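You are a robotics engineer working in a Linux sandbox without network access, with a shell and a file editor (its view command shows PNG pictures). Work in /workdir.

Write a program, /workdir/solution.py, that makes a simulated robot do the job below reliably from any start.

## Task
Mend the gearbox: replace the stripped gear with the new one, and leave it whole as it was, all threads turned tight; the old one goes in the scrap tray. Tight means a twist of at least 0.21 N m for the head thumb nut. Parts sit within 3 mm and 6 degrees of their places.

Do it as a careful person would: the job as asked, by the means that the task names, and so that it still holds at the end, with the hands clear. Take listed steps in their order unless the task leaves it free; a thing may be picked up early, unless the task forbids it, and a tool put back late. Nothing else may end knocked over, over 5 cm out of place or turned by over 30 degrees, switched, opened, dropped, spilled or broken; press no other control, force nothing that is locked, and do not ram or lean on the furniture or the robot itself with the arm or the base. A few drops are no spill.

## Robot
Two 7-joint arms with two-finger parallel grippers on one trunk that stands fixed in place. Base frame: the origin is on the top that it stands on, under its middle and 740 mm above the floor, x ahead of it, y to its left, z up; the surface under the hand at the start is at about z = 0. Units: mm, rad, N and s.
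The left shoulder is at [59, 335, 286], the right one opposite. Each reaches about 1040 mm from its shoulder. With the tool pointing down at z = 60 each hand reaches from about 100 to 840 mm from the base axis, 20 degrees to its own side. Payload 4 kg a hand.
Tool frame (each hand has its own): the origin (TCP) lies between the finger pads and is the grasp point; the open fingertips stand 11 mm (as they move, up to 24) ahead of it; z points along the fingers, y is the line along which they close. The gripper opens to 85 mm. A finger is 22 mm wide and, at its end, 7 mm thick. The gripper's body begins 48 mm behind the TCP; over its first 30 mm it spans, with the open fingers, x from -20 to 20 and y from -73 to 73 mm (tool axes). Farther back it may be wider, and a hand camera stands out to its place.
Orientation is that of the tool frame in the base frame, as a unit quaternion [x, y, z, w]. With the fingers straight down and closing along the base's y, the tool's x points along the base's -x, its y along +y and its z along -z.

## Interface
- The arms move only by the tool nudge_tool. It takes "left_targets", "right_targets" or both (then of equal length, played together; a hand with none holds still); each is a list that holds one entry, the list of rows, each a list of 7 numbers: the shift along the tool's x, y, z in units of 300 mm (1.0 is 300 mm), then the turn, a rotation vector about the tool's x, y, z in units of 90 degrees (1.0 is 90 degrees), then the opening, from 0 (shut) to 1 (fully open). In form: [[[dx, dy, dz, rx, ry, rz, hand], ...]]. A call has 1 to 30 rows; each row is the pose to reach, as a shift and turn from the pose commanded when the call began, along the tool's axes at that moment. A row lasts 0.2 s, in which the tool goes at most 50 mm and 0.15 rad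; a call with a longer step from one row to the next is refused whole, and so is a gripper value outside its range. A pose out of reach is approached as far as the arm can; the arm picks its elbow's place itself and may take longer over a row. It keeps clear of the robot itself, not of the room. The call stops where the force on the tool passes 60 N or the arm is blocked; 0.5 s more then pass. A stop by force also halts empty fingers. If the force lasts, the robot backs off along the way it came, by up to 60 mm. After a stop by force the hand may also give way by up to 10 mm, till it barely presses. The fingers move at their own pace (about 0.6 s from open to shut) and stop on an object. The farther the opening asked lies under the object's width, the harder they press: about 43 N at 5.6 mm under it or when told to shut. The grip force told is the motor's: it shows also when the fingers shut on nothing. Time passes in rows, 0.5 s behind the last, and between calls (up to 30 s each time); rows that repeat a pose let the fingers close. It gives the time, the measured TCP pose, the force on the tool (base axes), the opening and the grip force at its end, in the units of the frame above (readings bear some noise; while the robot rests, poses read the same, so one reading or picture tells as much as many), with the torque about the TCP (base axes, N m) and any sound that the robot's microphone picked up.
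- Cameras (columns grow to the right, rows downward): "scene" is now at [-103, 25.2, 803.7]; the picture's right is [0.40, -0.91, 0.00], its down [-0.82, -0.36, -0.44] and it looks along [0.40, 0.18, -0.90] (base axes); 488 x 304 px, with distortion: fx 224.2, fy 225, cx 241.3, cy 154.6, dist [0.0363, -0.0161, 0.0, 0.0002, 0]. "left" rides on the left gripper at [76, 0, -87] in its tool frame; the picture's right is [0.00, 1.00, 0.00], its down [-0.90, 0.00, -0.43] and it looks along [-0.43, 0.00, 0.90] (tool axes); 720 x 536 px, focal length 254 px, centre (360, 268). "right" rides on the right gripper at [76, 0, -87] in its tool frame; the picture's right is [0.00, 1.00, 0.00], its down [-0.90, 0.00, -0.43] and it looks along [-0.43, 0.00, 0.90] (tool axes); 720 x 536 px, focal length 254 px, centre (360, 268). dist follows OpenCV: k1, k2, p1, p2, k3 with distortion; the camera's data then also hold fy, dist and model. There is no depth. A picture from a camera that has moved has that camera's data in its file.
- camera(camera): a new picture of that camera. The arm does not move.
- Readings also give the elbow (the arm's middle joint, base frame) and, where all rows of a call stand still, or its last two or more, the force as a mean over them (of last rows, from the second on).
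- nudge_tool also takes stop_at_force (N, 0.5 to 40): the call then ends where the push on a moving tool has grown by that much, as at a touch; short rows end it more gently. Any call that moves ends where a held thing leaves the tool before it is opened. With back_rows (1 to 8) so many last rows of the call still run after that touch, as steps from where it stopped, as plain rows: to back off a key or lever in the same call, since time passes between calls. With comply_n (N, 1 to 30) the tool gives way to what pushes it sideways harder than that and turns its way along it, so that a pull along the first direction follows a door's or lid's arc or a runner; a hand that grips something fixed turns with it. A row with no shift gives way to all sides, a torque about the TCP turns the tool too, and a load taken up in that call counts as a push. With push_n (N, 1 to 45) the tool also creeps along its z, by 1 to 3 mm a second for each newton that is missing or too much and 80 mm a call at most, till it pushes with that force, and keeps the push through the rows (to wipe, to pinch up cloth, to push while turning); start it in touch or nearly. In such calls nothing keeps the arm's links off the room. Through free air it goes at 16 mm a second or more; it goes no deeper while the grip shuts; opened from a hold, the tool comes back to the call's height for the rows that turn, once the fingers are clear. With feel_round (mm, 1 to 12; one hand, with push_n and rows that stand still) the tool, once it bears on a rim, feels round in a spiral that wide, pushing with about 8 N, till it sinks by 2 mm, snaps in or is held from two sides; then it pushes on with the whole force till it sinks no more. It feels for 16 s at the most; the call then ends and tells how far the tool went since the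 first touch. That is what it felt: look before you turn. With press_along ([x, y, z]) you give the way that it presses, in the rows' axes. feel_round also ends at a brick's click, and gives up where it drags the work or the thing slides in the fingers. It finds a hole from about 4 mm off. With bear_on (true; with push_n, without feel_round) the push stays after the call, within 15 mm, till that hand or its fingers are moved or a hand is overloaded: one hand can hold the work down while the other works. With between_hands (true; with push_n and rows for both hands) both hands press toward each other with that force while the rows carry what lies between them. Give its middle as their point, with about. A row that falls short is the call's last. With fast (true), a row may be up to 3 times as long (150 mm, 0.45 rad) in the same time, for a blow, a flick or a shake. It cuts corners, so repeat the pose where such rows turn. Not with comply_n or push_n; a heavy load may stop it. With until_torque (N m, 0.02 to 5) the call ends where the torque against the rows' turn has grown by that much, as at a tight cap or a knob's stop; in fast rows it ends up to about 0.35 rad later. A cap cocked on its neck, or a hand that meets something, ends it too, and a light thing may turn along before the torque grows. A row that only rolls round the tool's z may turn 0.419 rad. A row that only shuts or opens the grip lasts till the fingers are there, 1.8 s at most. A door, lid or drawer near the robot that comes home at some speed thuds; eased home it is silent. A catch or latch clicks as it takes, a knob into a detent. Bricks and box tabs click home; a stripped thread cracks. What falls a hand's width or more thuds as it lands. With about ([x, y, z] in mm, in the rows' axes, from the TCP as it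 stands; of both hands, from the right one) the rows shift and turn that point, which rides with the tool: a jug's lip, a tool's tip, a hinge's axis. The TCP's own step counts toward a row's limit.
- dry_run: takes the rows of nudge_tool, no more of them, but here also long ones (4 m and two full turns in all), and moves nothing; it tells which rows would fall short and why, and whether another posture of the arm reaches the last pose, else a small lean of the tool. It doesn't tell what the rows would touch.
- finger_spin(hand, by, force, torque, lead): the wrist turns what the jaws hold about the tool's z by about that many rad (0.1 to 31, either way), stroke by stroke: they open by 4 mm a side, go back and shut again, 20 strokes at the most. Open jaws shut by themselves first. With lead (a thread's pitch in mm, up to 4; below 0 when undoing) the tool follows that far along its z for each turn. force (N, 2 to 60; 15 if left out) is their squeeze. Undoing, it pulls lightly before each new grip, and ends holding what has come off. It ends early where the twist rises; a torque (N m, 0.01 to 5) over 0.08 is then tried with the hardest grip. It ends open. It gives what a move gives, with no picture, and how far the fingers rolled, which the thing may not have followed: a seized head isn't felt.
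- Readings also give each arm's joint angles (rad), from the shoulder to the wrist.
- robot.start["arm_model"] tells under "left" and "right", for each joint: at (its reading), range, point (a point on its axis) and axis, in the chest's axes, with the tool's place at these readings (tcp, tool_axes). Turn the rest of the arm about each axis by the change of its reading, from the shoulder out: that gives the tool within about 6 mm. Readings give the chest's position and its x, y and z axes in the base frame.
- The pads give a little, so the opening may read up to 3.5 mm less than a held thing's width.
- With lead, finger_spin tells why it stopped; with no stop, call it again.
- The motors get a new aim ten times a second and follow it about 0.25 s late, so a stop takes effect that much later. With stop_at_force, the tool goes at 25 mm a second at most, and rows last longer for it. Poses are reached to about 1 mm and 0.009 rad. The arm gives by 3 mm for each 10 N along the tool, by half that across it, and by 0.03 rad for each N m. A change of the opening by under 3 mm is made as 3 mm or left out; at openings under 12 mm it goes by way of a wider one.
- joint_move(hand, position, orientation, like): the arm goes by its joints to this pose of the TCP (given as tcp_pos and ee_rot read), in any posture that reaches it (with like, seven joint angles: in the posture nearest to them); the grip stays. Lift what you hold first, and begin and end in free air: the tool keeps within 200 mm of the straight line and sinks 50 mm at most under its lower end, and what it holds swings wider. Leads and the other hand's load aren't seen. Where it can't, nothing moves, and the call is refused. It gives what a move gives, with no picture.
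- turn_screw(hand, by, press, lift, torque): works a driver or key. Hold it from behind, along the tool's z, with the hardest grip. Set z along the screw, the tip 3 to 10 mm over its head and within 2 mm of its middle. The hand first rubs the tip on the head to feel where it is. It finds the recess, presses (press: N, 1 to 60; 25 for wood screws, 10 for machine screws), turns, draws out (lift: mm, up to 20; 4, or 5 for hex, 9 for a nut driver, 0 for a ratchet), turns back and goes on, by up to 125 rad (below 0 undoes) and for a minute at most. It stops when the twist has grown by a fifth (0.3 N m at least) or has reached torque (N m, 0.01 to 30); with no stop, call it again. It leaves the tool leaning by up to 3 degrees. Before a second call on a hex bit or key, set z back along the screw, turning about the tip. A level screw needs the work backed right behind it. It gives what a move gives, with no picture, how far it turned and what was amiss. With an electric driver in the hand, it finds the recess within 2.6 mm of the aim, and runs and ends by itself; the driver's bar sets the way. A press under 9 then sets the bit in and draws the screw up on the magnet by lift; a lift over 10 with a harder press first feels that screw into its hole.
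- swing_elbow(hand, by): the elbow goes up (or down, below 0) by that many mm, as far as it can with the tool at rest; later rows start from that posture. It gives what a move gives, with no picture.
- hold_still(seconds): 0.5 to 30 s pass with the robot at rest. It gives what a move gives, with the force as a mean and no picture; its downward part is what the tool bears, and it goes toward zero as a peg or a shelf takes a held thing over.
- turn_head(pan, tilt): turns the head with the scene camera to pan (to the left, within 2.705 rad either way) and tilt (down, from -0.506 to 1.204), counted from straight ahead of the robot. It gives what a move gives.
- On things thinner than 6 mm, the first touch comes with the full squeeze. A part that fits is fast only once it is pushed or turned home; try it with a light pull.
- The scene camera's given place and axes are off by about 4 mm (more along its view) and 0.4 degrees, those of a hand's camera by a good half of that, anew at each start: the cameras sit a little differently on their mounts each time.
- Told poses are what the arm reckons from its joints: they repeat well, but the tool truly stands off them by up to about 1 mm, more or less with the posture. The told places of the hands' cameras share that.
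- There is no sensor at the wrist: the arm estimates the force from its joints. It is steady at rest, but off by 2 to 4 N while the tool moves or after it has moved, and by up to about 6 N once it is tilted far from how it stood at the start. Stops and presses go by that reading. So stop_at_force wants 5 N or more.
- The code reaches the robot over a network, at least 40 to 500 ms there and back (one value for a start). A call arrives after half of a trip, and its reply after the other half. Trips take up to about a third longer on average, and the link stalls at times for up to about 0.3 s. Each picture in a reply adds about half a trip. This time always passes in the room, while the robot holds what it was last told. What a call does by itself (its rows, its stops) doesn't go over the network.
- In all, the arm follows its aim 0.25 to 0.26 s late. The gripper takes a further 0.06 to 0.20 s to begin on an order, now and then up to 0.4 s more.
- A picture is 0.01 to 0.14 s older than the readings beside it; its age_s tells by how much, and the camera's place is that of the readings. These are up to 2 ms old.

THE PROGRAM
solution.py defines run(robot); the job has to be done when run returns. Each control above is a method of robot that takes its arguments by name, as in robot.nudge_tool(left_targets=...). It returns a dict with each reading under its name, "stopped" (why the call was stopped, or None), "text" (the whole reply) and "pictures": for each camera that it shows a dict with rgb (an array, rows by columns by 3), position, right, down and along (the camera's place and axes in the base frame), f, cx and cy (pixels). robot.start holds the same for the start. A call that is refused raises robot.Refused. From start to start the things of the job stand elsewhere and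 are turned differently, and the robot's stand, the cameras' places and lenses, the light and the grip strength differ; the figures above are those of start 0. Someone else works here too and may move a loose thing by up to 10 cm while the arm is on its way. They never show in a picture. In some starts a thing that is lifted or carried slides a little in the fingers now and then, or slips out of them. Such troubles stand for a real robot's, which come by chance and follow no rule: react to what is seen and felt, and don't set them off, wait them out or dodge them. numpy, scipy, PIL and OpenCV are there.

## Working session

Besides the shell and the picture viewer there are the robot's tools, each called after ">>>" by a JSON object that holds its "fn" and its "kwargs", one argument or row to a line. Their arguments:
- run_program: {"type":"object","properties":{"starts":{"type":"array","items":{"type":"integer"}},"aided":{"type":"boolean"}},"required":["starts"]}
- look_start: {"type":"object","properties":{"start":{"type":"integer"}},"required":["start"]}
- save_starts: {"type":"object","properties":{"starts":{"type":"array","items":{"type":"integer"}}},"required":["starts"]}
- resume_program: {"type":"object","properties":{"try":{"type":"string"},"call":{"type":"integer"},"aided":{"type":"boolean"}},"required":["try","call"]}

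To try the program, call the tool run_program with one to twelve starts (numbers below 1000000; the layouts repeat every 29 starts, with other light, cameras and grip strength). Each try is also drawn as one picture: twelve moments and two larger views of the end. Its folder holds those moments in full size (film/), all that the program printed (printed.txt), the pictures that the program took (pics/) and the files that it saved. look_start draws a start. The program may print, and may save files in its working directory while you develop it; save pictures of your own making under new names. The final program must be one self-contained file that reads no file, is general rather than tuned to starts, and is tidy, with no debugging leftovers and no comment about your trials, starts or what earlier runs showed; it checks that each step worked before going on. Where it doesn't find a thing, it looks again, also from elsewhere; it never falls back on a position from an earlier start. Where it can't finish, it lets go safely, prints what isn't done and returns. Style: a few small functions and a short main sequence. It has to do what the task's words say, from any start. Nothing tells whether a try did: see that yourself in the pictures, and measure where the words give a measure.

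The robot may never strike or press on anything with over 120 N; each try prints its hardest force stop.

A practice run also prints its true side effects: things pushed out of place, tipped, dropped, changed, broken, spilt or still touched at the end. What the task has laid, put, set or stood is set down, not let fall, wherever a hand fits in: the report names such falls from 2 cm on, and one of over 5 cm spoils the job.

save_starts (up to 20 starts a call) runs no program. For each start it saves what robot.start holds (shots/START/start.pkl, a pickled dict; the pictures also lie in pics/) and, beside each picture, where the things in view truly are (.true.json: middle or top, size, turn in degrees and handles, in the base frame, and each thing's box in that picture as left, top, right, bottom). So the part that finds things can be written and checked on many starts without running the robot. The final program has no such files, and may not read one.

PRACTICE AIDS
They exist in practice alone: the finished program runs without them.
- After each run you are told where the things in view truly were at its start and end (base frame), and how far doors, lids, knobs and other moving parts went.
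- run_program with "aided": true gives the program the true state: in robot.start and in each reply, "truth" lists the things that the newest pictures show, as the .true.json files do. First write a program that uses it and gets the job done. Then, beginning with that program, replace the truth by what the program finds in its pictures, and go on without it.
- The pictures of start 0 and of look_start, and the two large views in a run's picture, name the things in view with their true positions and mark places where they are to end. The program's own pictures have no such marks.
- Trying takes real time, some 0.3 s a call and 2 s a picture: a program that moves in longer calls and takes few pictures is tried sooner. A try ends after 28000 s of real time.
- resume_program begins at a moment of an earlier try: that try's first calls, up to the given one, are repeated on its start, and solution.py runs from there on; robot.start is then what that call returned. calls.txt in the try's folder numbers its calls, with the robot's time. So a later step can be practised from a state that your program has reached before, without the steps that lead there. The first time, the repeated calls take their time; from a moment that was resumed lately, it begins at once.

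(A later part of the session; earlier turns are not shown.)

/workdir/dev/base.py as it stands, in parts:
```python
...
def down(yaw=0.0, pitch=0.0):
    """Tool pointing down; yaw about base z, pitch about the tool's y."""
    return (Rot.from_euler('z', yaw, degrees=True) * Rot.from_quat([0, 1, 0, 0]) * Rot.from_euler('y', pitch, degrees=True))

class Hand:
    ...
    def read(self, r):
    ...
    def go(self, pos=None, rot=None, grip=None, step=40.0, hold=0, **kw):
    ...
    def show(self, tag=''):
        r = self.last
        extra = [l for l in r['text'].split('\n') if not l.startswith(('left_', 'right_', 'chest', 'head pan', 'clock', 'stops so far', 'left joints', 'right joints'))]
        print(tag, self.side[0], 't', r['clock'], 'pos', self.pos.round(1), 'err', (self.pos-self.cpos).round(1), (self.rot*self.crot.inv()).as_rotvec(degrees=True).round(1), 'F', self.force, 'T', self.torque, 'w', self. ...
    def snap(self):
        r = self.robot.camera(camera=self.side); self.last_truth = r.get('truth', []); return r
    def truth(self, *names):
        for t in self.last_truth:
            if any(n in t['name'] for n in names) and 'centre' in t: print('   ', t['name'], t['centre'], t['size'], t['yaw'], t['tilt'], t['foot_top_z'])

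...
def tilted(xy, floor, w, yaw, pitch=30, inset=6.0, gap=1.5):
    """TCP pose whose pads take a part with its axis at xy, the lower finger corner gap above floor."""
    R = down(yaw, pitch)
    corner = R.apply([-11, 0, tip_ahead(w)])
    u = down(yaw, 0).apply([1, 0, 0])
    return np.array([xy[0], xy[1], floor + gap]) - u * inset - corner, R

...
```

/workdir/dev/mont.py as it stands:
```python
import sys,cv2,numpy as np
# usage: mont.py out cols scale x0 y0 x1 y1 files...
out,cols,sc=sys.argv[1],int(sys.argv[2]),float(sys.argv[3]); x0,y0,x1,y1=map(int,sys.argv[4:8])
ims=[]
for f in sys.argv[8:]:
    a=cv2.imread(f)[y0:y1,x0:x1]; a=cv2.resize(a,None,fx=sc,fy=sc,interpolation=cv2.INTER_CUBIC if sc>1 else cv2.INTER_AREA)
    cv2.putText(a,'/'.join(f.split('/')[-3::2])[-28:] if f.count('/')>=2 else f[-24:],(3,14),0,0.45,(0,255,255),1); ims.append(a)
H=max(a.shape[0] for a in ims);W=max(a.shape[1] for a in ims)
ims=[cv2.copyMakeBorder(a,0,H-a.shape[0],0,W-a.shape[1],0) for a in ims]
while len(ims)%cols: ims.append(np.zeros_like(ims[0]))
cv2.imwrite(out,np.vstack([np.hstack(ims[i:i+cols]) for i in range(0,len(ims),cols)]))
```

>>> {"fn": "resume_program", "kwargs": {
  "try": "008_start0",
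  "call": 49,
  "aided": true
}}

```text
start 0: the program ran to its end; ended at 350 s after 53 calls; force stops 0; side effects: rotor gear old is still touched; picture: runs/009_start0/film.png
truly, at the start (base frame, mm): new gear middle [142.0, -9.0, 12.0], turned 178.0 degrees; bearing block middle [315.0, -90.0, 62.0], turned -90.0 degrees; swash plate middle [310.0, -90.0, 91.0], turned -90.0 degrees; rotor head middle [315.0, -90.0, 115.0], turned -90.0 degrees; head thumb nut middle [315.0, -90.0, 136.0], turned -90.0 degrees; stripped gear middle [315.0, -90.0, 44.0], turned -90.0 degrees; scrap tray top [265.0, 282.0, 4.0], turned 164.0 degrees; tail rotor middle [620.0, 125.0, 541.0], turned to -0.0 degrees (shut 0.0, open 360.0); blue tool box lid middle [623.0, -445.0, 270.0], turned to -0.0 degrees (shut 0.0, open 100.0); leaflet middle [548.0, -24.0, 133.0], turned -90.0 degrees; scrap tray middle [265.0, 282.0, 13.0], turned 164.0 degrees; blue tool box middle [631.0, -448.0, 115.0], turned 65.0 degrees
truly, at the end (base frame, mm): new gear middle [142.0, -9.0, 12.0], turned 178.0 degrees; bearing block middle [205.0, -90.0, 6.0], turned -90.0 degrees; shaft collar middle [205.0, -90.0, 19.0], turned -89.0 degrees; swash plate middle [355.0, 39.0, 9.0], turned -89.0 degrees; rotor head middle [141.0, -141.0, 15.0], turned -90.0 degrees; head thumb nut middle [200.0, -199.0, 7.0], turned 92.0 degrees; stripped gear middle [315.0, 42.0, 206.0], turned -90.0 degrees; scrap tray top [265.0, 282.0, 4.0], turned 164.0 degrees; leaflet middle [548.0, -24.0, 133.0], turned -90.0 degrees; scrap tray middle [265.0, 282.0, 13.0], turned 164.0 degrees; folded orange t-shirt middle [320.0, -473.0, 31.0], turned -89.0 degrees; folded orange t-shirt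 middle [328.0, -468.0, 10.0], turned -91.0 degrees; blue tool box middle [632.0, -448.0, 115.0], turned 65.0 degrees; blue tool box lid middle [624.0, -445.0, 270.0], turned to -0.0 degrees (shut 0.0, open 100.0); tail rotor middle [620.0, 125.0, 541.0], turned to -0.0 degrees (shut 0.0, open 360.0)
truly, parts that move: tail rotor turns from 0 (shut) to 360 (open) degrees: -0 at the start, -0 to -0 on the way, -0 at the end; blue tool box lid turns from 0 (shut) to 100 (open) degrees: -0 at the start, -0 to -0 on the way, -0 at the end
.03  0.09 -0.18] w 28.0 43.0 q [ 0.31  0.45 -0.64  2.02 -0.21  0.35  0.9 ] []
    shaft collar [314.0, -90.0, 75.0] [22.0, 22.0, 14.0] -89.0 0 [68.0, 82.0]
put l t 298.1 pos [360.   47.7  36.4] err [0. 0. 0.] [0. 0. 0.] F [-2.2  1.  -0.4] T [-0.04 -0.13  0.11] w 28.0 42.5 q [-0.08  0.82 -0.68  2.25 -0.11 -0.01  1.31] ["stopped in row 4 (left hand): the force on the tool changed by as much as was asked; the commanded pose now lies on the row's line, as far along as the tool got"]
    shaft collar [314.0, -90.0, 75.0] [22.0, 22.0, 14.0] -89.0 0 [68.0, 82.0]
    shaft collar [314.0, -90.0, 75.0] [22.0, 22.0, 14.0] -89.0 0 [68.0, 82.0]
at l t 310.0 pos [315.1 -81.3  79.7] err [0.1 0.6 0. ] [ 0.1  0.1 -0. ] F [-0.9 -0.5 -2.3] T [-0.01 -0.02  0.02] w 44.8 0.1 q [ 0.36  0.69 -0.59  2.12 -0.05  0.05  0.84] []
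shut l t 311.9 pos [315.3 -81.4  79.9] err [0.3 0.5 0.2] [0.2 0.  0. ] F [-0.6 -0.5 -2.3] T [ 0.01 -0.03  0.03] w 30.0 43.1 q [ 0.36  0.69 -0.59  2.12 -0.05  0.05  0.84] []
    bearing block [315.0, -90.0, 62.0] [128.0, 30.0, 12.0] -90.0 0 [56.0, 68.0]
up l t 317.3 pos [315.4 -81.8 173.6] err [ 0.4  0.1 -0.1] [0.2 0.  0. ] F [-0.5  0.6 -4. ] T [-0.21  0.09 -0.12] w 30.0 42.9 q [ 0.28  0.47 -0.69  2.02 -0.13  0.34  0.84] []
    bearing block [315.0, -90.0, 155.0] [128.0, 30.0, 12.0] -90.0 0 [149.0, 162.0]
put l t 324.5 pos [205.1 -81.2  26.2] err [0. 0. 0.] [0. 0. 0.] F [-1.6 -0.3 -0.9] T [ 0.12 -0.08  0.12] w 30.0 42.1 q [ 0.7   0.77 -0.48  2.35 -0.13 -0.38  0.72] ["stopped in row 8 (left hand): the force on the tool changed by as much as was asked; the commanded pose now lies on the row's line, as far along as the tool got"]
    bearing block [205.0, -90.0, 6.0] [128.0, 30.0, 12.0] -90.0 0 [0.0, 12.0]
    bearing block [205.0, -90.0, 6.0] [128.0, 30.0, 12.0] -90.0 0 [0.0, 12.0]
at l t 336.5 pos [314.5 -82.3  66.8] err [-0.5 -0.5 -1. ] [ 0.1  0.2 -0.1] F [-1.4 -0.1 -1. ] T [ 0.13 -0.02  0.06] w 41.2 0.0 q [ 0.38  0.72 -0.58  2.12 -0.06  0.01  0.87] []
shut l t 338.3 pos [314.7 -82.4  67.3] err [-0.3 -0.6 -0.5] [ 0.1  0.2 -0.1] F [-1.7 -0.2 -0.5] T [ 0.07 -0.13  0.08] w 28.0 43.0 q [ 0.38  0.72 -0.58  2.12 -0.06  0.01  0.87] []
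    stripped gear [314.0, -90.0, 44.0] [83.0, 83.0, 23.0] -90.0 0 [32.0, 55.0]
up l t 344.8 pos [315.1 -81.5 185.4] err [ 0.1  0.3 -0.4] [ 0.1  0.2 -0.1] F [-1.3 -0.5 -3.3] T [-0.05  0.07 -0.05] w 28.0 42.3 q [ 0.27  0.45 -0.68  2.01 -0.16  0.38  0.86] []
    stripped gear [315.0, -89.0, 161.0] [83.0, 83.0, 23.0] -90.0 0 [150.0, 173.0]
```

```bash
cd /workdir; D=$(ls -d runs/* | tail -1); cut -c1-330 $D/printed.txt; ls $D/pics | grep png | tr '\n' ' '
```

```text
at l t 285.6 pos [315.  -81.1 117.9] err [0. 0. 0.] [0. 0. 0.] F [-2.   1.3 -1.1] T [-0.09 -0.09  0.21] w 33.6 0.5 q [ 0.35  0.58 -0.6   2.09 -0.19  0.16  0.94] ["stopped in row 5 (left hand): the force on the tool changed by as much as was asked; the commanded pose now lies on the row's line, as far along as the tool got"]
shut l t 287.6 pos [314.8 -81.7 118.5] err [-0.2 -0.6  0.6] [-0.2 -0.2 -0. ] F [-1.2  1.   0.4] T [-0.11 -0.17  0.2 ] w 28.0 42.8 q [ 0.35  0.58 -0.6   2.09 -0.19  0.16  0.94] []
up l t 291.7 pos [314.4 -81.9 177.5] err [-0.6 -0.3 -0.2] [-0.  0.  0.] F [-0.1 -0.4 -4.3] T [-0.03  0.09 -0.18] w 28.0 43.0 q [ 0.31  0.45 -0.64  2.02 -0.21  0.35  0.9 ] []
    shaft collar [314.0, -90.0, 75.0] [22.0, 22.0, 14.0] -89.0 0 [68.0, 82.0]
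put l t 298.1 pos [360.   47.7  36.4] err [0. 0. 0.] [0. 0. 0.] F [-2.2  1.  -0.4] T [-0.04 -0.13  0.11] w 28.0 42.5 q [-0.08  0.82 -0.68  2.25 -0.11 -0.01  1.31] ["stopped in row 4 (left hand): the force on the tool changed by as much as was asked; the commanded pose now lies on the row's line, as far along as the tool got"]
    shaft collar [314.0, -90.0, 75.0] [22.0, 22.0, 14.0] -89.0 0 [68.0, 82.0]
    shaft collar [314.0, -90.0, 75.0] [22.0, 22.0, 14.0] -89.0 0 [68.0, 82.0]
at l t 310.0 pos [315.1 -81.3  79.7] err [0.1 0.6 0. ] [ 0.1  0.1 -0. ] F [-0.9 -0.5 -2.3] T [-0.01 -0.02  0.02] w 44.8 0.1 q [ 0.36  0.69 -0.59  2.12 -0.05  0.05  0.84] []
shut l t 311.9 pos [315.3 -81.4  79.9] err [0.3 0.5 0.2] [0.2 0.  0. ] F [-0.6 -0.5 -2.3] T [ 0.01 -0.03  0.03] w 30.0 43.1 q [ 0.36  0.69 -0.59  2.12 -0.05  0.05  0.84] []
    bearing block [315.0, -90.0, 62.0] [128.0, 30.0, 12.0] -90.0 0 [56.0, 68.0]
up l t 317.3 pos [315.4 -81.8 173.6] err [ 0.4  0.1 -0.1] [0.2 0.  0. ] F [-0.5  0.6 -4. ] T [-0.21  0.09 -0.12] w 30.0 42.9 q [ 0.28  0.47 -0.69  2.02 -0.13  0.34  0.84] []
    bearing block [315.0, -90.0, 155.0] [128.0, 30.0, 12.0] -90.0 0 [149.0, 162.0]
put l t 324.5 pos [205.1 -81.2  26.2] err [0. 0. 0.] [0. 0. 0.] F [-1.6 -0.3 -0.9] T [ 0.12 -0.08  0.12] w 30.0 42.1 q [ 0.7   0.77 -0.48  2.35 -0.13 -0.38  0.72] ["stopped in row 8 (left hand): the force on the tool changed by as much as was asked; the commanded pose now lies on the row's line, as far along as the tool got"]
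    bearing block [205.0, -90.0, 6.0] [128.0, 30.0, 12.0] -90.0 0 [0.0, 12.0]
    bearing block [205.0, -90.0, 6.0] [128.0, 30.0, 12.0] -90.0 0 [0.0, 12.0]
at l t 336.5 pos [314.5 -82.3  66.8] err [-0.5 -0.5 -1. ] [ 0.1  0.2 -0.1] F [-1.4 -0.1 -1. ] T [ 0.13 -0.02  0.06] w 41.2 0.0 q [ 0.38  0.72 -0.58  2.12 -0.06  0.01  0.87] []
shut l t 338.3 pos [314.7 -82.4  67.3] err [-0.3 -0.6 -0.5] [ 0.1  0.2 -0.1] F [-1.7 -0.2 -0.5] T [ 0.07 -0.13  0.08] w 28.0 43.0 q [ 0.38  0.72 -0.58  2.12 -0.06  0.01  0.87] []
    stripped gear [314.0, -90.0, 44.0] [83.0, 83.0, 23.0] -90.0 0 [32.0, 55.0]
up l t 344.8 pos [315.1 -81.5 185.4] err [ 0.1  0.3 -0.4] [ 0.1  0.2 -0.1] F [-1.3 -0.5 -3.3] T [-0.05  0.07 -0.05] w 28.0 42.3 q [ 0.27  0.45 -0.68  2.01 -0.16  0.38  0.86] []
    stripped gear [315.0, -89.0, 161.0] [83.0, 83.0, 23.0] -90.0 0 [150.0, 173.0]
060_right.png 062_left.png 065_left.png 067_left.png 068_right.png 070_left.png 072_right.png 077_left.png 079_left.png 082_left.png 086_left.png 088_left.png 089_right.png 091_left.png 092_right.png 097_left.png 100_left.png 103_left.png 106_left.png 108_left.png 109_right.png 112_left.png 113_right.png 115_right.png 117_right.png 
```

```bash
cd /workdir; P=runs/009_start0/pics; python3 dev/mont.py m.png 3 1.3 180 100 540 460 $P/0{82,88,91}_left.png $P/1{03,08,12}_left.png $P/100_left.png $P/1{09,17}_right.png;  python3 dev/mont.py l.png 2 4 290 190 450 350 $P/1{15,17}_right.png
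```

```text
(no output)
```

View /workdir/m.png

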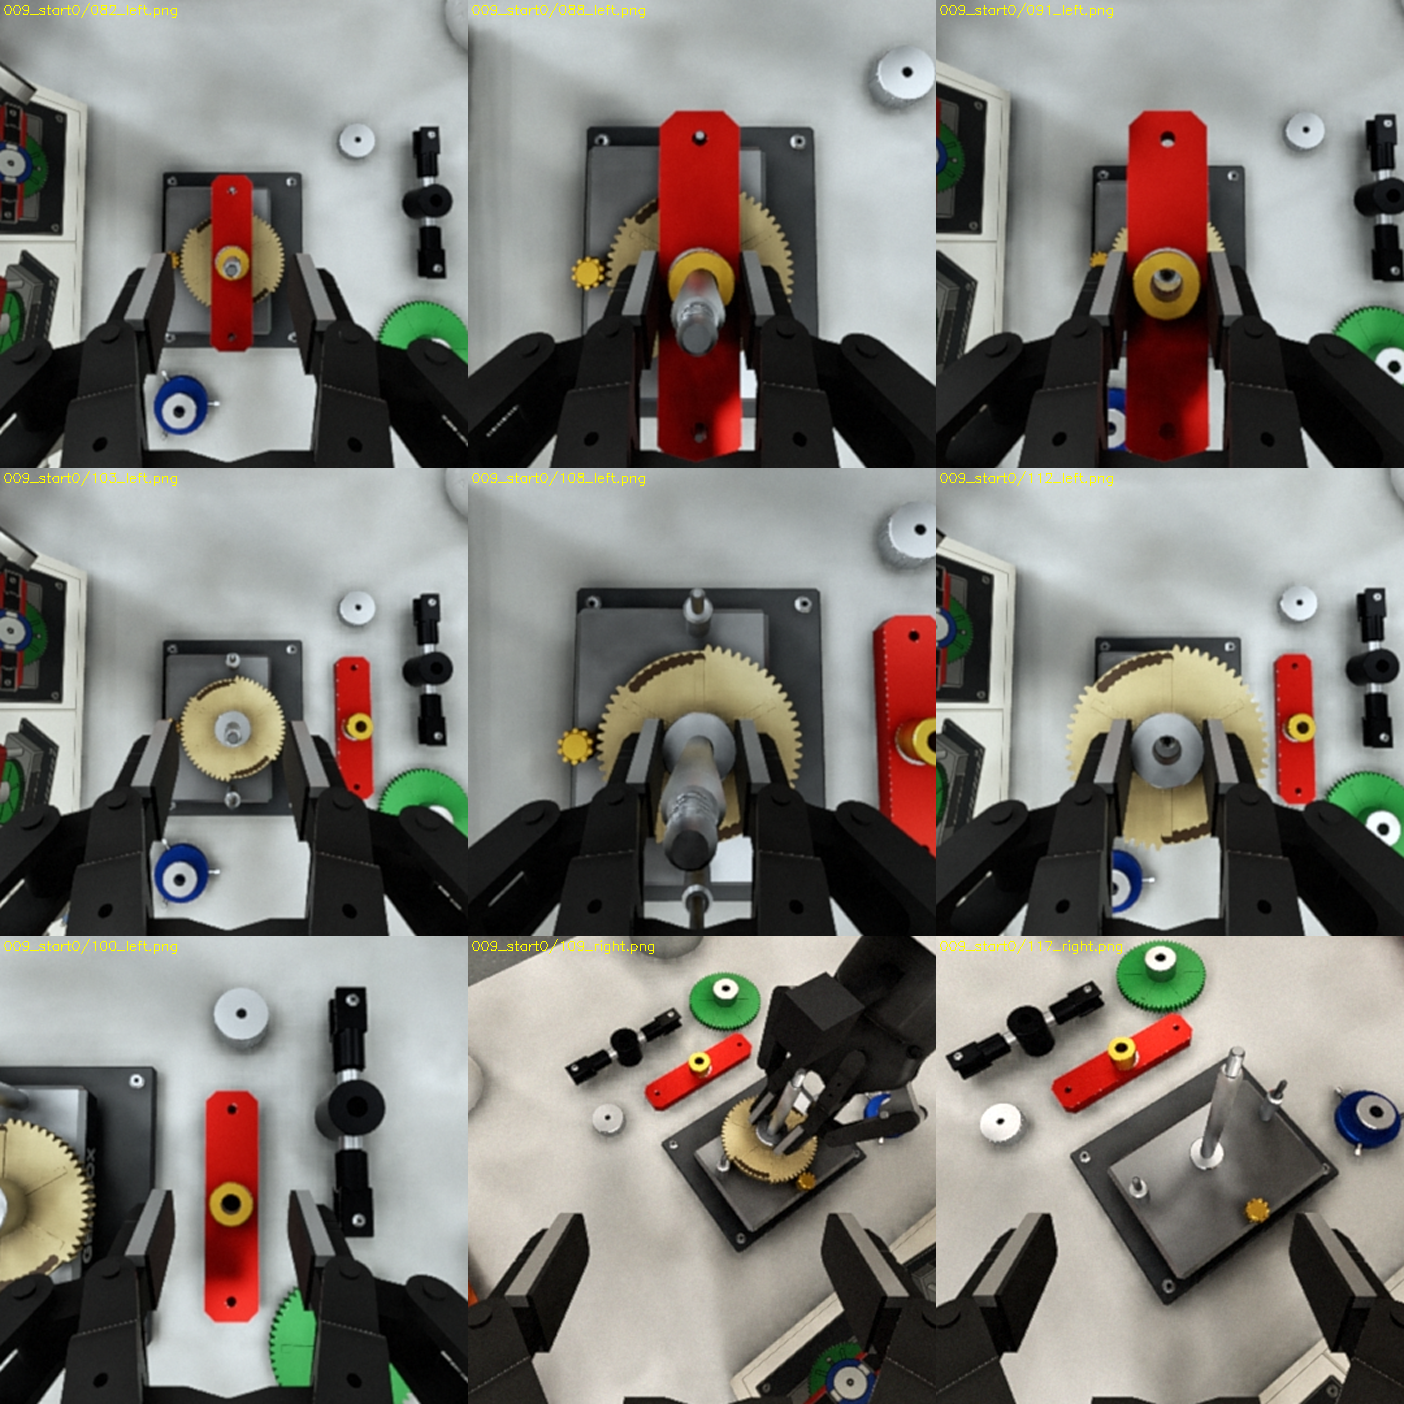

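```bash
cd /workdir; P=runs/009_start0/pics; python3 dev/mont.py l.png 2 4.4 290 170 470 350 $P/1{17,09}_right.png; cat > dev/g.py <<'E'
import json,cv2,numpy as np
def load(f):
    d=json.load(open(f.replace('.png','.json'))); d['rgb']=cv2.imread(f)[:,:,::-1]
    for k in('position','right','down','along'): d[k]=np.array(d[k])
    return d
def ortho(d,c,z,half=80,res=0.2):
    n=int(2*half/res); g=(np.arange(n)-(n-1)/2)*res
    X=c[0]-g[:,None]+0*g[None]; Y=c[1]-g[None]+0*g[:,None]
    P=np.stack([X,Y,np.full_like(X,z)],-1)-d['position']
    w=P@d['along']; u=d['cx']+d['f']*(P@d['right'])/w; v=d['cy']+d['f']*(P@d['down'])/w
    return cv2.remap(d['rgb'],u.astype('f4'),v.astype('f4'),cv2.INTER_CUBIC)
E
```

```text
(no output)
```

View /workdir/l.png

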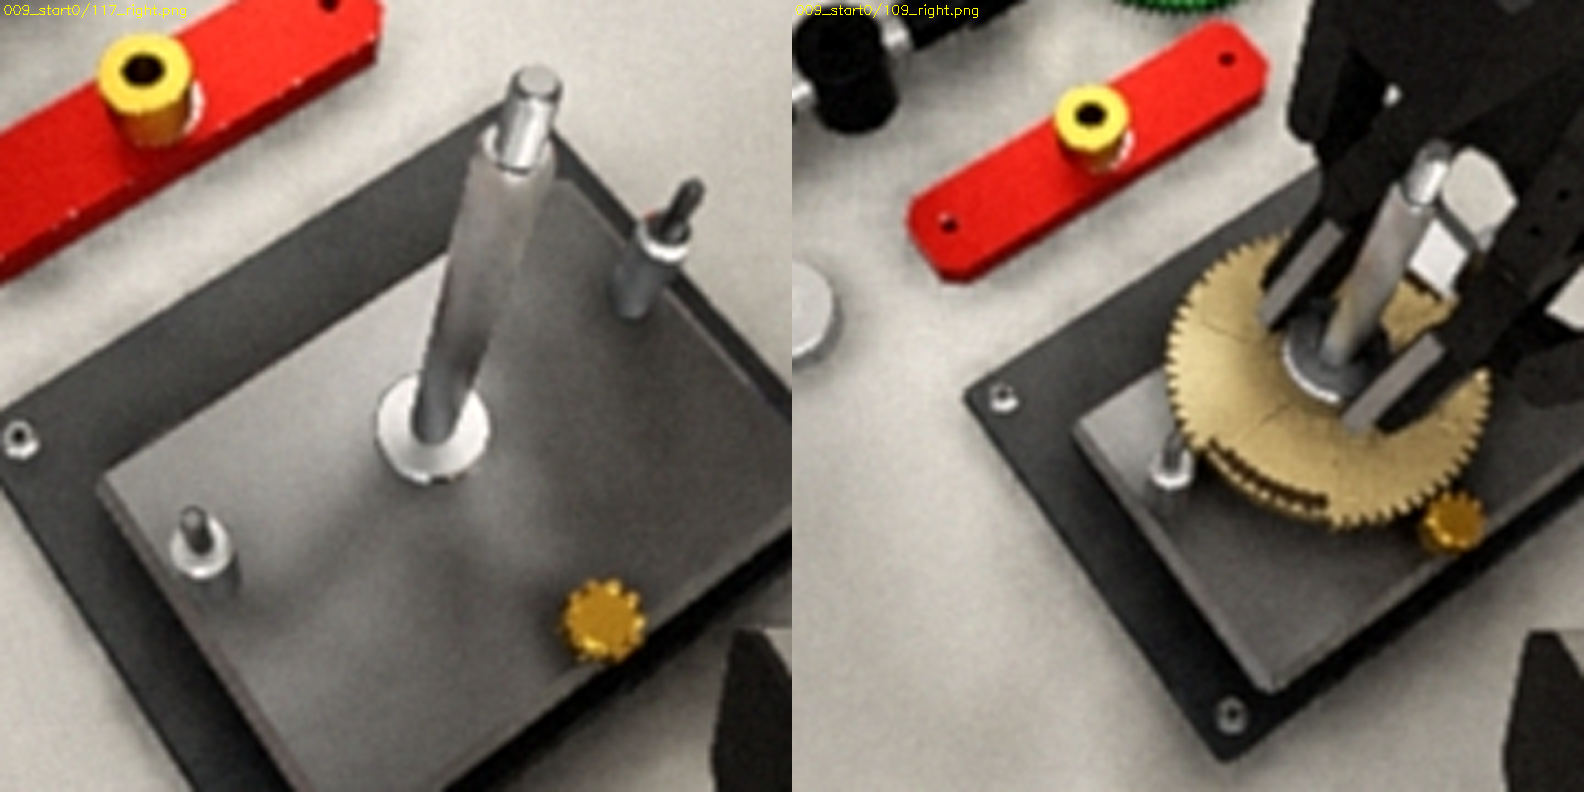

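```bash
cd /workdir; tail -3 runs/009_start0/calls.txt; cat dev/base.py > solution.py; cat >> solution.py <<'E'
def run(robot):
    R = Hand(robot, 'right'); L = Hand(robot, 'left')
    R.go([370, -200, 200], down(-35, 45))
    L.go([315, -82, 200], down(90, 30))
    P = np.array([314.9, -82.0, 0])
    def settle(p):
        for i in range(3):
            e = np.array(p) - L.pos
            if np.abs(e[:2]).max() < 0.15: break
            L.go(L.cpos + e)
    for off in [(0,0),(0.7,0),(1.4,0),(2.0,0),(-0.7,0),(-1.4,0),(-2,0),(0,0.7),(0,1.4),(0,2),(0,-0.7),(0,-1.4),(0,-2),(3,0)]:
        p = P + [*off, 182]
        L.go(p); settle(p); a = L.pos.copy()
        L.go(L.cpos - [0,0,45], step=2.5, stop_at_force=8); print(off, 'from', a.round(1)); L.show('dn')
        L.go([*L.cpos[:2], 182], step=5)
    L.snap(); L.truth('stripped')
    p = P + [0,0,182]; L.go(p); settle(p)
    L.go(L.cpos - [0,0,120], step=5, stop_at_force=8); L.show('seat'); L.snap(); L.truth('stripped')
    for a in [1.5, 3, 4.5]:
        L.go([*L.cpos[:2], 85], step=5)
        p, Q = tilted([315,-90], 41, 28, 90 + a, 30, 6, 1)
        L.go([p[0], p[1], 85], Q); L.go([p[0], p[1], 62], step=2, stop_at_force=8); L.show('turned'); L.snap(); L.truth('stripped')
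E
```

```text
100 347.5 s camera
101 349.2 s nudge_tool
102 349.5 s camera
```

>>> {"fn": "resume_program", "kwargs": {
  "try": "009_start0",
  "call": 102,
  "aided": true
}}

```text
start 0: the program ran to its end; ended at 531 s after 103 calls; force stops 0; side effects: rotor gear old is still touched; picture: runs/010_start0/film.png
truly, at the start (base frame, mm): new gear middle [142.0, -9.0, 12.0], turned 178.0 degrees; bearing block middle [315.0, -90.0, 62.0], turned -90.0 degrees; swash plate middle [310.0, -90.0, 91.0], turned -90.0 degrees; rotor head middle [315.0, -90.0, 115.0], turned -90.0 degrees; head thumb nut middle [315.0, -90.0, 136.0], turned -90.0 degrees; stripped gear middle [315.0, -90.0, 44.0], turned -90.0 degrees; scrap tray top [265.0, 282.0, 4.0], turned 164.0 degrees; tail rotor middle [620.0, 125.0, 541.0], turned to -0.0 degrees (shut 0.0, open 360.0); blue tool box lid middle [623.0, -445.0, 270.0], turned to -0.0 degrees (shut 0.0, open 100.0); leaflet middle [548.0, -24.0, 133.0], turned -90.0 degrees; scrap tray middle [265.0, 282.0, 13.0], turned 164.0 degrees; blue tool box middle [631.0, -448.0, 115.0], turned 65.0 degrees
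truly, at the end (base frame, mm): new gear middle [142.0, -9.0, 12.0], turned 178.0 degrees; bearing block middle [205.0, -90.0, 6.0], turned -90.0 degrees; shaft collar middle [205.0, -90.0, 19.0], turned -89.0 degrees; swash plate middle [355.0, 39.0, 9.0], turned -89.0 degrees; rotor head middle [141.0, -141.0, 15.0], turned -90.0 degrees; head thumb nut middle [200.0, -199.0, 7.0], turned 92.0 degrees; stripped gear middle [315.0, -89.0, 44.0], turned -86.0 degrees; scrap tray top [265.0, 282.0, 4.0], turned 164.0 degrees; leaflet middle [548.0, -24.0, 133.0], turned -90.0 degrees; folded orange t-shirt middle [320.0, -473.0, 31.0], turned -89.0 degrees; folded orange t-shirt middle [328.0, -468.0, 10.0], turned -91.0 degrees; blue tool box lid middle [624.0, -445.0, 270.0], turned to -0.0 degrees (shut 0.0, open 100.0); blue tool box middle [632.0, -448.0, 115.0], turned 65.0 degrees; scrap tray middle [265.0, 282.0, 13.0], turned 164.0 degrees
truly, parts that move: tail rotor turns from 0 (shut) to 360 (open) degrees: -0 at the start, -0 to -0 on the way, -0 at the end; blue tool box lid turns from 0 (shut) to 100 (open) degrees: -0 at the start, -0 to -0 on the way, -0 at the end
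(0, -1.4) from [314.8 -83.5 182.7]
dn l t 478.4 pos [314.9 -82.9 138.1] err [0.5 1.6 0.4] [0.2 0.  0.1] F [-0.7  3.5  0.9] T [ 0.2  -0.04  0.07] w 28.0 43.0 q [ 0.3   0.56 -0.67  2.06 -0.05  0.22  0.79] []
(0, -2) from [315.1 -84.3 182.4]
dn l t 489.5 pos [315.3 -83.  136.5] err [ 0.3  1.4 -0.6] [ 0.2  0.2 -0. ] F [-1.8  2.5 -0.4] T [ 0.02 -0.01  0.07] w 28.0 42.0 q [ 0.3   0.56 -0.67  2.06 -0.04  0.22  0.79] []
(3, 0) from [317.2 -82.4 182. ]
dn l t 498.8 pos [317.2 -82.2 164.4] err [0. 0. 0.] [0. 0. 0.] F [-3.1  0.5  1.7] T [ 0.13 -0.2   0.11] w 28.0 42.9 q [ 0.27  0.5  -0.7   2.03 -0.09  0.31  0.81] ["stopped in row 10 (left hand): the force on the tool changed by as much as was asked; the commanded pose now lies on the row's line, as far along as the tool got"]
    stripped gear [317.0, -90.0, 158.0] [83.0, 83.0, 23.0] -90.0 0 [147.0, 170.0]
seat l t 510.9 pos [315.  -82.1  67.3] err [0. 0. 0.] [0. 0. 0.] F [ 0.   1.9 -0.8] T [-0.3   0.23 -0.03] w 28.0 42.6 q [ 0.37  0.72 -0.58  2.12 -0.02  0.    0.83] ["stopped in row 25 (left hand): the force on the tool changed by as much as was asked; the commanded pose now lies on the row's line, as far along as the tool got"]
    stripped gear [315.0, -90.0, 44.0] [83.0, 83.0, 23.0] -90.0 0 [32.0, 55.0]
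turned l t 517.2 pos [315.  -81.7  67.3] err [0. 0. 0.] [0. 0. 0.] F [-0.9  1.  -1.3] T [-0.13 -0.02  0.12] w 28.0 43.1 q [ 0.39  0.71 -0.57  2.13 -0.03 -0.01  0.8 ] ["stopped in row 12 (left hand): the force on the tool changed by as much as was asked; the commanded pose now lies on the row's line, as far along as the tool got"]
    stripped gear [315.0, -89.0, 44.0] [83.0, 83.0, 23.0] -88.0 0 [32.0, 55.0]
turned l t 523.7 pos [314.5 -82.6  67.3] err [0. 0. 0.] [0. 0. 0.] F [-0.3  2.1 -2.5] T [-0.42  0.18 -0.01] w 28.0 42.5 q [ 0.41  0.71 -0.55  2.14 -0.04 -0.03  0.78] ["stopped in row 12 (left hand): the force on the tool changed by as much as was asked; the commanded pose now lies on the row's line, as far along as the tool got"]
    stripped gear [315.0, -90.0, 44.0] [83.0, 83.0, 23.0] -87.0 0 [32.0, 55.0]
turned l t 530.1 pos [314.4 -81.7  67.3] err [0. 0. 0.] [0. 0. 0.] F [ 0.7  0.1 -0.7] T [-0.01  0.11 -0.07] w 28.0 42.6 q [ 0.42  0.7  -0.54  2.15 -0.04 -0.05  0.76] ["stopped in row 12 (left hand): the force on the tool changed by as much as was asked; the commanded pose now lies on the row's line, as far along as the tool got"]
    stripped gear [315.0, -89.0, 44.0] [83.0, 83.0, 23.0] -86.0 0 [32.0, 55.0]
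```

```bash
cd /workdir; D=$(ls -d runs/* | tail -1); cut -c1-200 $D/printed.txt | sed 's/ q \[.*\] \[/ [/'; ls $D/pics | grep png | tr '\n' ' '
```

```text
(0, 0) from [315.2 -81.2 181.8]
dn l t 361.3 pos [315.3 -81.7 136.9] err [-0.2  0.1  0. ] [ 0.  -0.  -0.2] F [ 0.7  0.1 -1.6] T [0.02 0.16 0.01] w 28.0 42.4 []
(0.7, 0) from [315.1 -81.8 182. ]
dn l t 372.6 pos [315.3 -81.5 136.7] err [-0.1  0.5  0. ] [ 0.  -0.  -0.2] F [-1.1  0.5 -1.7] T [-0.04  0.04  0.09] w 28.0 42.9 []
(1.4, 0) from [316.7 -81.7 181.2]
dn l t 384.1 pos [315.8 -82.3 136.4] err [-0.8  0.2 -0.2] [ 0.  -0.  -0.2] F [-1.2  0.1 -1. ] T [0.09 0.09 0.02] w 28.0 42.9 []
(2.0, 0) from [316.4 -82.1 181.1]
dn l t 393.7 pos [316.7 -83.  163.9] err [0. 0. 0.] [0. 0. 0.] F [-0.8  0.9 -0.6] T [0.04 0.18 0.08] w 28.0 42.8 ["stopped in row 10 (left hand): the forc
(-0.7, 0) from [314.3 -82.9 181.6]
dn l t 403.8 pos [314.6 -82.6 137.3] err [0.6 0.9 0.8] [-0.  -0.2  0. ] F [ 1.9  1.2 -0.7] T [0.17 0.04 0.15] w 28.0 43.0 []
(-1.4, 0) from [313.1 -82.1 181.9]
dn l t 415.2 pos [314.5 -82.3 138.1] err [0.8 0.5 0.9] [-0.  -0.1  0.2] F [ 0.5  1.2 -2.3] T [-0.03 -0.15  0.24] w 28.0 42.9 []
(-2, 0) from [312.1 -82.  181.4]
dn l t 424.9 pos [312.2 -82.6 164.6] err [0. 0. 0.] [0. 0. 0.] F [-2.1  1.  -1.6] T [ 0.03 -0.07  0.14] w 28.0 42.4 ["stopped in row 11 (left hand): the f
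(0, 0.7) from [314.3 -81.6 182.1]
dn l t 435.1 pos [315.  -81.4 136.2] err [ 0.7  0.3 -0.7] [ 0.   0.2 -0. ] F [-1.1 -0.2  0.2] T [-0.03 -0.11  0.12] w 28.0 42.3 []
(0, 1.4) from [315.5 -80.  181.7]
dn l t 446.5 pos [315.3 -81.7 137.5] err [ 0.2 -1.   0.1] [-0.1  0.1 -0.1] F [-1.4 -3.  -2. ] T [-0.18  0.06  0.02] w 28.0 42.6 []
(0, 2) from [315.4 -80.4 182.1]
dn l t 457.6 pos [315.1 -81.5 137.1] err [ 0.1 -0.5  0.2] [-0.1 -0.1  0.1] F [-0.8 -2.2 -0.7] T [-0.01  0.01  0.17] w 28.0 42.2 []
(0, -0.7) from [315.1 -82.2 182. ]
dn l t 469.0 pos [315.1 -82.7 136.5] err [ 0.2  0.3 -0.3] [0. 0. 0.] F [-2.1 -0.3 -1.5] T [ 0.11 -0.08  0.13] w 28.0 43.1 []
(0, -1.4) from [314.8 -83.5 182.7]
dn l t 478.4 pos [314.9 -82.9 138.1] err [0.5 1.6 0.4] [0.2 0.  0.1] F [-0.7  3.5  0.9] T [ 0.2  -0.04  0.07] w 28.0 43.0 []
(0, -2) from [315.1 -84.3 182.4]
dn l t 489.5 pos [315.3 -83.  136.5] err [ 0.3  1.4 -0.6] [ 0.2  0.2 -0. ] F [-1.8  2.5 -0.4] T [ 0.02 -0.01  0.07] w 28.0 42.0 []
(3, 0) from [317.2 -82.4 182. ]
dn l t 498.8 pos [317.2 -82.2 164.4] err [0. 0. 0.] [0. 0. 0.] F [-3.1  0.5  1.7] T [ 0.13 -0.2   0.11] w 28.0 42.9 ["stopped in row 10 (left hand): the f
    stripped gear [317.0, -90.0, 158.0] [83.0, 83.0, 23.0] -90.0 0 [147.0, 170.0]
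seat l t 510.9 pos [315.  -82.1  67.3] err [0. 0. 0.] [0. 0. 0.] F [ 0.   1.9 -0.8] T [-0.3   0.23 -0.03] w 28.0 42.6 ["stopped in row 25 (left hand): the
    stripped gear [315.0, -90.0, 44.0] [83.0, 83.0, 23.0] -90.0 0 [32.0, 55.0]
turned l t 517.2 pos [315.  -81.7  67.3] err [0. 0. 0.] [0. 0. 0.] F [-0.9  1.  -1.3] T [-0.13 -0.02  0.12] w 28.0 43.1 ["stopped in row 12 (left hand): t
    stripped gear [315.0, -89.0, 44.0] [83.0, 83.0, 23.0] -88.0 0 [32.0, 55.0]
turned l t 523.7 pos [314.5 -82.6  67.3] err [0. 0. 0.] [0. 0. 0.] F [-0.3  2.1 -2.5] T [-0.42  0.18 -0.01] w 28.0 42.5 ["stopped in row 12 (left hand): t
    stripped gear [315.0, -90.0, 44.0] [83.0, 83.0, 23.0] -87.0 0 [32.0, 55.0]
turned l t 530.1 pos [314.4 -81.7  67.3] err [0. 0. 0.] [0. 0. 0.] F [ 0.7  0.1 -0.7] T [-0.01  0.11 -0.07] w 28.0 42.6 ["stopped in row 12 (left hand): t
    stripped gear [315.0, -89.0, 44.0] [83.0, 83.0, 23.0] -86.0 0 [32.0, 55.0]
119_right.png 210_left.png 217_left.png 221_left.png 225_left.png 229_left.png 
```

```bash
cd /workdir; cat dev/base.py > solution.py; cat >> solution.py <<'E'
def run(robot):
    R = Hand(robot, 'right'); L = Hand(robot, 'left')
    R.go([300, -500, 430], down(0, 0)); R.show()
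    L.go([315, -82, 200], down(90, 30))
    def e(tag): print(tag, L.last['clock'], (L.pos - L.cpos).round(1), (L.rot*L.crot.inv()).as_rotvec(degrees=True).round(2))
    for i in range(5): L.go(); e('zero')
    for i in range(3): L.read(robot.hold_still(seconds=2)); e('hold')
    for i in range(6): L.go(L.cpos + [0.2,0,0]); e('x.2')
    for i in range(6): L.go(L.cpos + [0,0,-1]); e('z1')
    for i in range(6): L.go(L.cpos + [0,0,20*(-1)**i]); e('z20')
    for i in range(6): L.go(L.cpos + [0,0,20*(-1)**i], hold=4); e('z20 hold')
    for i in range(6): L.go(L.cpos + [0,0,6*(-1)**i], step=1, stop_at_force=8); e('slow')
    for i in range(4): L.go(L.cpos + [0,0,6*(-1)**i], step=1, comply_n=5); e('comply')
E
```

```text
(no output)
```

>>> {"fn": "resume_program", "kwargs": {
  "try": "009_start0",
  "call": 102,
  "aided": true
}}

```text
start 0: the program ran to its end; ended at 420 s after 44 calls; force stops 0; side effects: rotor gear old is still touched; picture: runs/011_start0/film.png
truly, at the start (base frame, mm): new gear middle [142.0, -9.0, 12.0], turned 178.0 degrees; bearing block middle [315.0, -90.0, 62.0], turned -90.0 degrees; swash plate middle [310.0, -90.0, 91.0], turned -90.0 degrees; rotor head middle [315.0, -90.0, 115.0], turned -90.0 degrees; head thumb nut middle [315.0, -90.0, 136.0], turned -90.0 degrees; stripped gear middle [315.0, -90.0, 44.0], turned -90.0 degrees; scrap tray top [265.0, 282.0, 4.0], turned 164.0 degrees; tail rotor middle [620.0, 125.0, 541.0], turned to -0.0 degrees (shut 0.0, open 360.0); blue tool box lid middle [623.0, -445.0, 270.0], turned to -0.0 degrees (shut 0.0, open 100.0); leaflet middle [548.0, -24.0, 133.0], turned -90.0 degrees; scrap tray middle [265.0, 282.0, 13.0], turned 164.0 degrees; blue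 tool box middle [631.0, -448.0, 115.0], turned 65.0 degrees
truly, at the end (base frame, mm): new gear middle [142.0, -9.0, 12.0], turned 178.0 degrees; bearing block middle [205.0, -90.0, 6.0], turned -90.0 degrees; shaft collar middle [205.0, -90.0, 19.0], turned -89.0 degrees; swash plate middle [355.0, 39.0, 9.0], turned -89.0 degrees; rotor head middle [141.0, -141.0, 15.0], turned -90.0 degrees; head thumb nut middle [200.0, -199.0, 7.0], turned 92.0 degrees; stripped gear middle [316.0, -90.0, 170.0], turned -90.0 degrees; scrap tray top [265.0, 282.0, 4.0], turned 164.0 degrees; leaflet middle [548.0, -24.0, 133.0], turned -90.0 degrees; blue tool box lid middle [624.0, -445.0, 270.0], turned to -0.0 degrees (shut 0.0, open 100.0); folded orange t-shirt middle [320.0, -473.0, 31.0], turned -89.0 degrees; scrap tray middle [265.0, 282.0, 13.0], turned 164.0 degrees; folded orange t-shirt middle [328.0, -468.0, 10.0], turned -91.0 degrees
truly, parts that move: tail rotor turns from 0 (shut) to 360 (open) degrees: -0 at the start, -0 to -0 on the way, -0 at the end; blue tool box lid turns from 0 (shut) to 100 (open) degrees: -0 at the start, -0 to -0 on the way, -0 at the end
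 r t 354.3 pos [ 301.8 -498.4  430.5] err [1.8 1.6 0.5] [-0.1  0.1 -0. ] F [-0.3 -0.9 -0.6] T [-0.09 -0.15  0.01] w 85.1 0.1 q [-1.78  0.53 -1.96  1.48  0.51  1.85  3.06] []
zero 357.1 [-0.2 -0.1  0.6] [-0.33 -0.02 -0.08]
zero 358.2 [-0.2 -0.1  0.6] [-0.33 -0.02 -0.08]
zero 359.2 [-0.2 -0.1  0.6] [-0.33 -0.02 -0.08]
zero 360.1 [-0.2 -0.1  0.6] [-0.33 -0.02 -0.08]
zero 361.3 [-0.2 -0.1  0.6] [-0.33 -0.02 -0.08]
hold 364.1 [-0.2 -0.1  0.6] [-0.33 -0.02 -0.08]
hold 366.9 [-0.2 -0.1  0.6] [-0.33 -0.02 -0.08]
hold 369.7 [-0.2 -0.1  0.6] [-0.33 -0.02 -0.08]
x.2 370.7 [-0.4 -0.1  0.6] [-0.33 -0.02 -0.08]
x.2 371.7 [-0.6 -0.1  0.6] [-0.33 -0.02 -0.08]
x.2 372.7 [0.  0.2 0.4] [-0.33  0.14 -0.12]
x.2 373.7 [-0.2  0.2  0.4] [-0.33 -0.02 -0.08]
x.2 374.7 [-0.4  0.2  0.4] [-0.33 -0.02 -0.08]
x.2 375.7 [-0.6  0.2  0.4] [-0.33 -0.02 -0.08]
z1 376.7 [-0.8  0.2 -0.1] [-0.33  0.14 -0.12]
z1 377.8 [-0.5 -0.   0.4] [-0.16  0.11 -0.2 ]
z1 378.9 [-0.2  0.2 -0. ] [-0.33  0.14 -0.12]
z1 379.8 [-0.4  0.1 -0.2] [-0.33  0.14 -0.12]
z1 380.8 [-0.3  0.1  0.7] [-0.33 -0.02 -0.08]
z1 382.1 [-0.4  0.2  0.2] [-0.18  0.14 -0.12]
z20 383.1 [-0.5  0.3  0.7] [-0.33 -0.02 -0.08]
z20 384.1 [-0.4  0.5 -0.1] [-0.33  0.14 -0.12]
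z20 385.1 [-0.6  0.5  0.6] [-0.18 -0.02 -0.08]
z20 386.1 [-0.5  0.3  0.1] [-0.33  0.14 -0.12]
z20 387.1 [-0.7  0.5  0.1] [-0.18 -0.02 -0.08]
z20 388.1 [-0.5 -0.2  0.3] [-0.33  0.14 -0.12]
z20 hold 389.9 [-0.9  0.1 -0.3] [-0.33  0.14 -0.12]
z20 hold 391.7 [-0.8 -0.1  0.5] [-0.25  0.06 -0.1 ]
z20 hold 393.5 [-0.3  0.3  0.1] [-0.33  0.14 -0.12]
z20 hold 395.3 [-0.3  0.3  0.1] [-0.25  0.06 -0.1 ]
z20 hold 397.1 [-0.6  0.2 -0. ] [-0.33  0.14 -0.12]
z20 hold 398.8 [-0.6 -0.2  0.6] [-0.25  0.06 -0.1 ]
slow 401.0 [-0.4 -0.   0.3] [-0.25  0.06 -0.1 ]
slow 403.3 [-0.1 -0.1  0.1] [-0.18  0.14 -0.12]
slow 405.5 [-0.5 -0.3  0.9] [-0.33 -0.02 -0.08]
slow 407.7 [-0.5 -0.2 -0.2] [-0.25  0.06 -0.1 ]
slow 409.9 [ 0.5 -0.1  0.3] [-0.25  0.06 -0.1 ]
slow 412.1 [-0.8  0.2 -0.2] [-0.25  0.06 -0.1 ]
comply 414.3 [0. 0. 0.] [0. 0. 0.]
comply 416.3 [0. 0. 0.] [0. 0. 0.]
comply 418.3 [0. 0. 0.] [0. 0. 0.]
comply 420.3 [0. 0. 0.] [0. 0. 0.]
```

```bash
cd /workdir; cat dev/base.py > solution.py; cat >> solution.py <<'E'
import pickle
def run(robot):
    R = Hand(robot, 'right'); L = Hand(robot, 'left')
    R.go([370, -200, 300], down(-35, 45))
    L.go([215, -110, 200], down(90, 30))
    out = []
    def e():
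        r = L.snap(); out.append((L.cpos.copy(), L.crot.as_matrix(), L.pos.copy(), L.rot.as_matrix(), r['pictures']['left'], L.last['left_joint angles']))
    e()
    for i in range(8): L.go(L.cpos + [0.25,0,0]); e()
    for i in range(8): L.go(L.cpos + [0,-0.25,0]); e()
    for i in range(6): L.go(L.cpos + [20*(-1)**i,20*(-1)**(i//2),0]); L.go(L.cpos - [20*(-1)**i,20*(-1)**(i//2),0]); e()
    pickle.dump(out, open('q.pkl','wb'))
E
```

```text
(no output)
```

>>> {"fn": "resume_program", "kwargs": {
  "try": "009_start0",
  "call": 102
}}

```text
start 0: the program ran to its end; ended at 392 s after 53 calls; force stops 0; side effects: rotor gear old is still touched; picture: runs/012_start0/film.png
truly, at the start (base frame, mm): new gear middle [142.0, -9.0, 12.0], turned 178.0 degrees; bearing block middle [315.0, -90.0, 62.0], turned -90.0 degrees; swash plate middle [310.0, -90.0, 91.0], turned -90.0 degrees; rotor head middle [315.0, -90.0, 115.0], turned -90.0 degrees; head thumb nut middle [315.0, -90.0, 136.0], turned -90.0 degrees; stripped gear middle [315.0, -90.0, 44.0], turned -90.0 degrees; scrap tray top [265.0, 282.0, 4.0], turned 164.0 degrees; tail rotor middle [620.0, 125.0, 541.0], turned to -0.0 degrees (shut 0.0, open 360.0); blue tool box lid middle [623.0, -445.0, 270.0], turned to -0.0 degrees (shut 0.0, open 100.0); leaflet middle [548.0, -24.0, 133.0], turned -90.0 degrees; scrap tray middle [265.0, 282.0, 13.0], turned 164.0 degrees; blue tool box middle [631.0, -448.0, 115.0], turned 65.0 degrees
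truly, at the end (base frame, mm): new gear middle [142.0, -9.0, 12.0], turned 178.0 degrees; bearing block middle [205.0, -90.0, 6.0], turned -90.0 degrees; shaft collar middle [205.0, -90.0, 19.0], turned -89.0 degrees; swash plate middle [355.0, 39.0, 9.0], turned -89.0 degrees; rotor head middle [141.0, -141.0, 15.0], turned -90.0 degrees; head thumb nut middle [200.0, -199.0, 7.0], turned 92.0 degrees; stripped gear middle [217.0, -119.0, 177.0], turned -90.0 degrees; scrap tray top [265.0, 282.0, 4.0], turned 164.0 degrees; leaflet middle [548.0, -24.0, 133.0], turned -90.0 degrees; blue tool box lid middle [624.0, -445.0, 270.0], turned to -0.0 degrees (shut 0.0, open 100.0); folded orange t-shirt middle [320.0, -473.0, 31.0], turned -89.0 degrees; folded orange t-shirt middle [328.0, -468.0, 10.0], turned -91.0 degrees; blue tool box middle [632.0, -448.0, 115.0], turned 65.0 degrees; scrap tray middle [265.0, 282.0, 13.0], turned 164.0 degrees
truly, parts that move: tail rotor turns from 0 (shut) to 360 (open) degrees: -0 at the start, -0 to -0 on the way, -0 at the end; blue tool box lid turns from 0 (shut) to 100 (open) degrees: -0 at the start, -0 to -0 on the way, -0 at the end
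```

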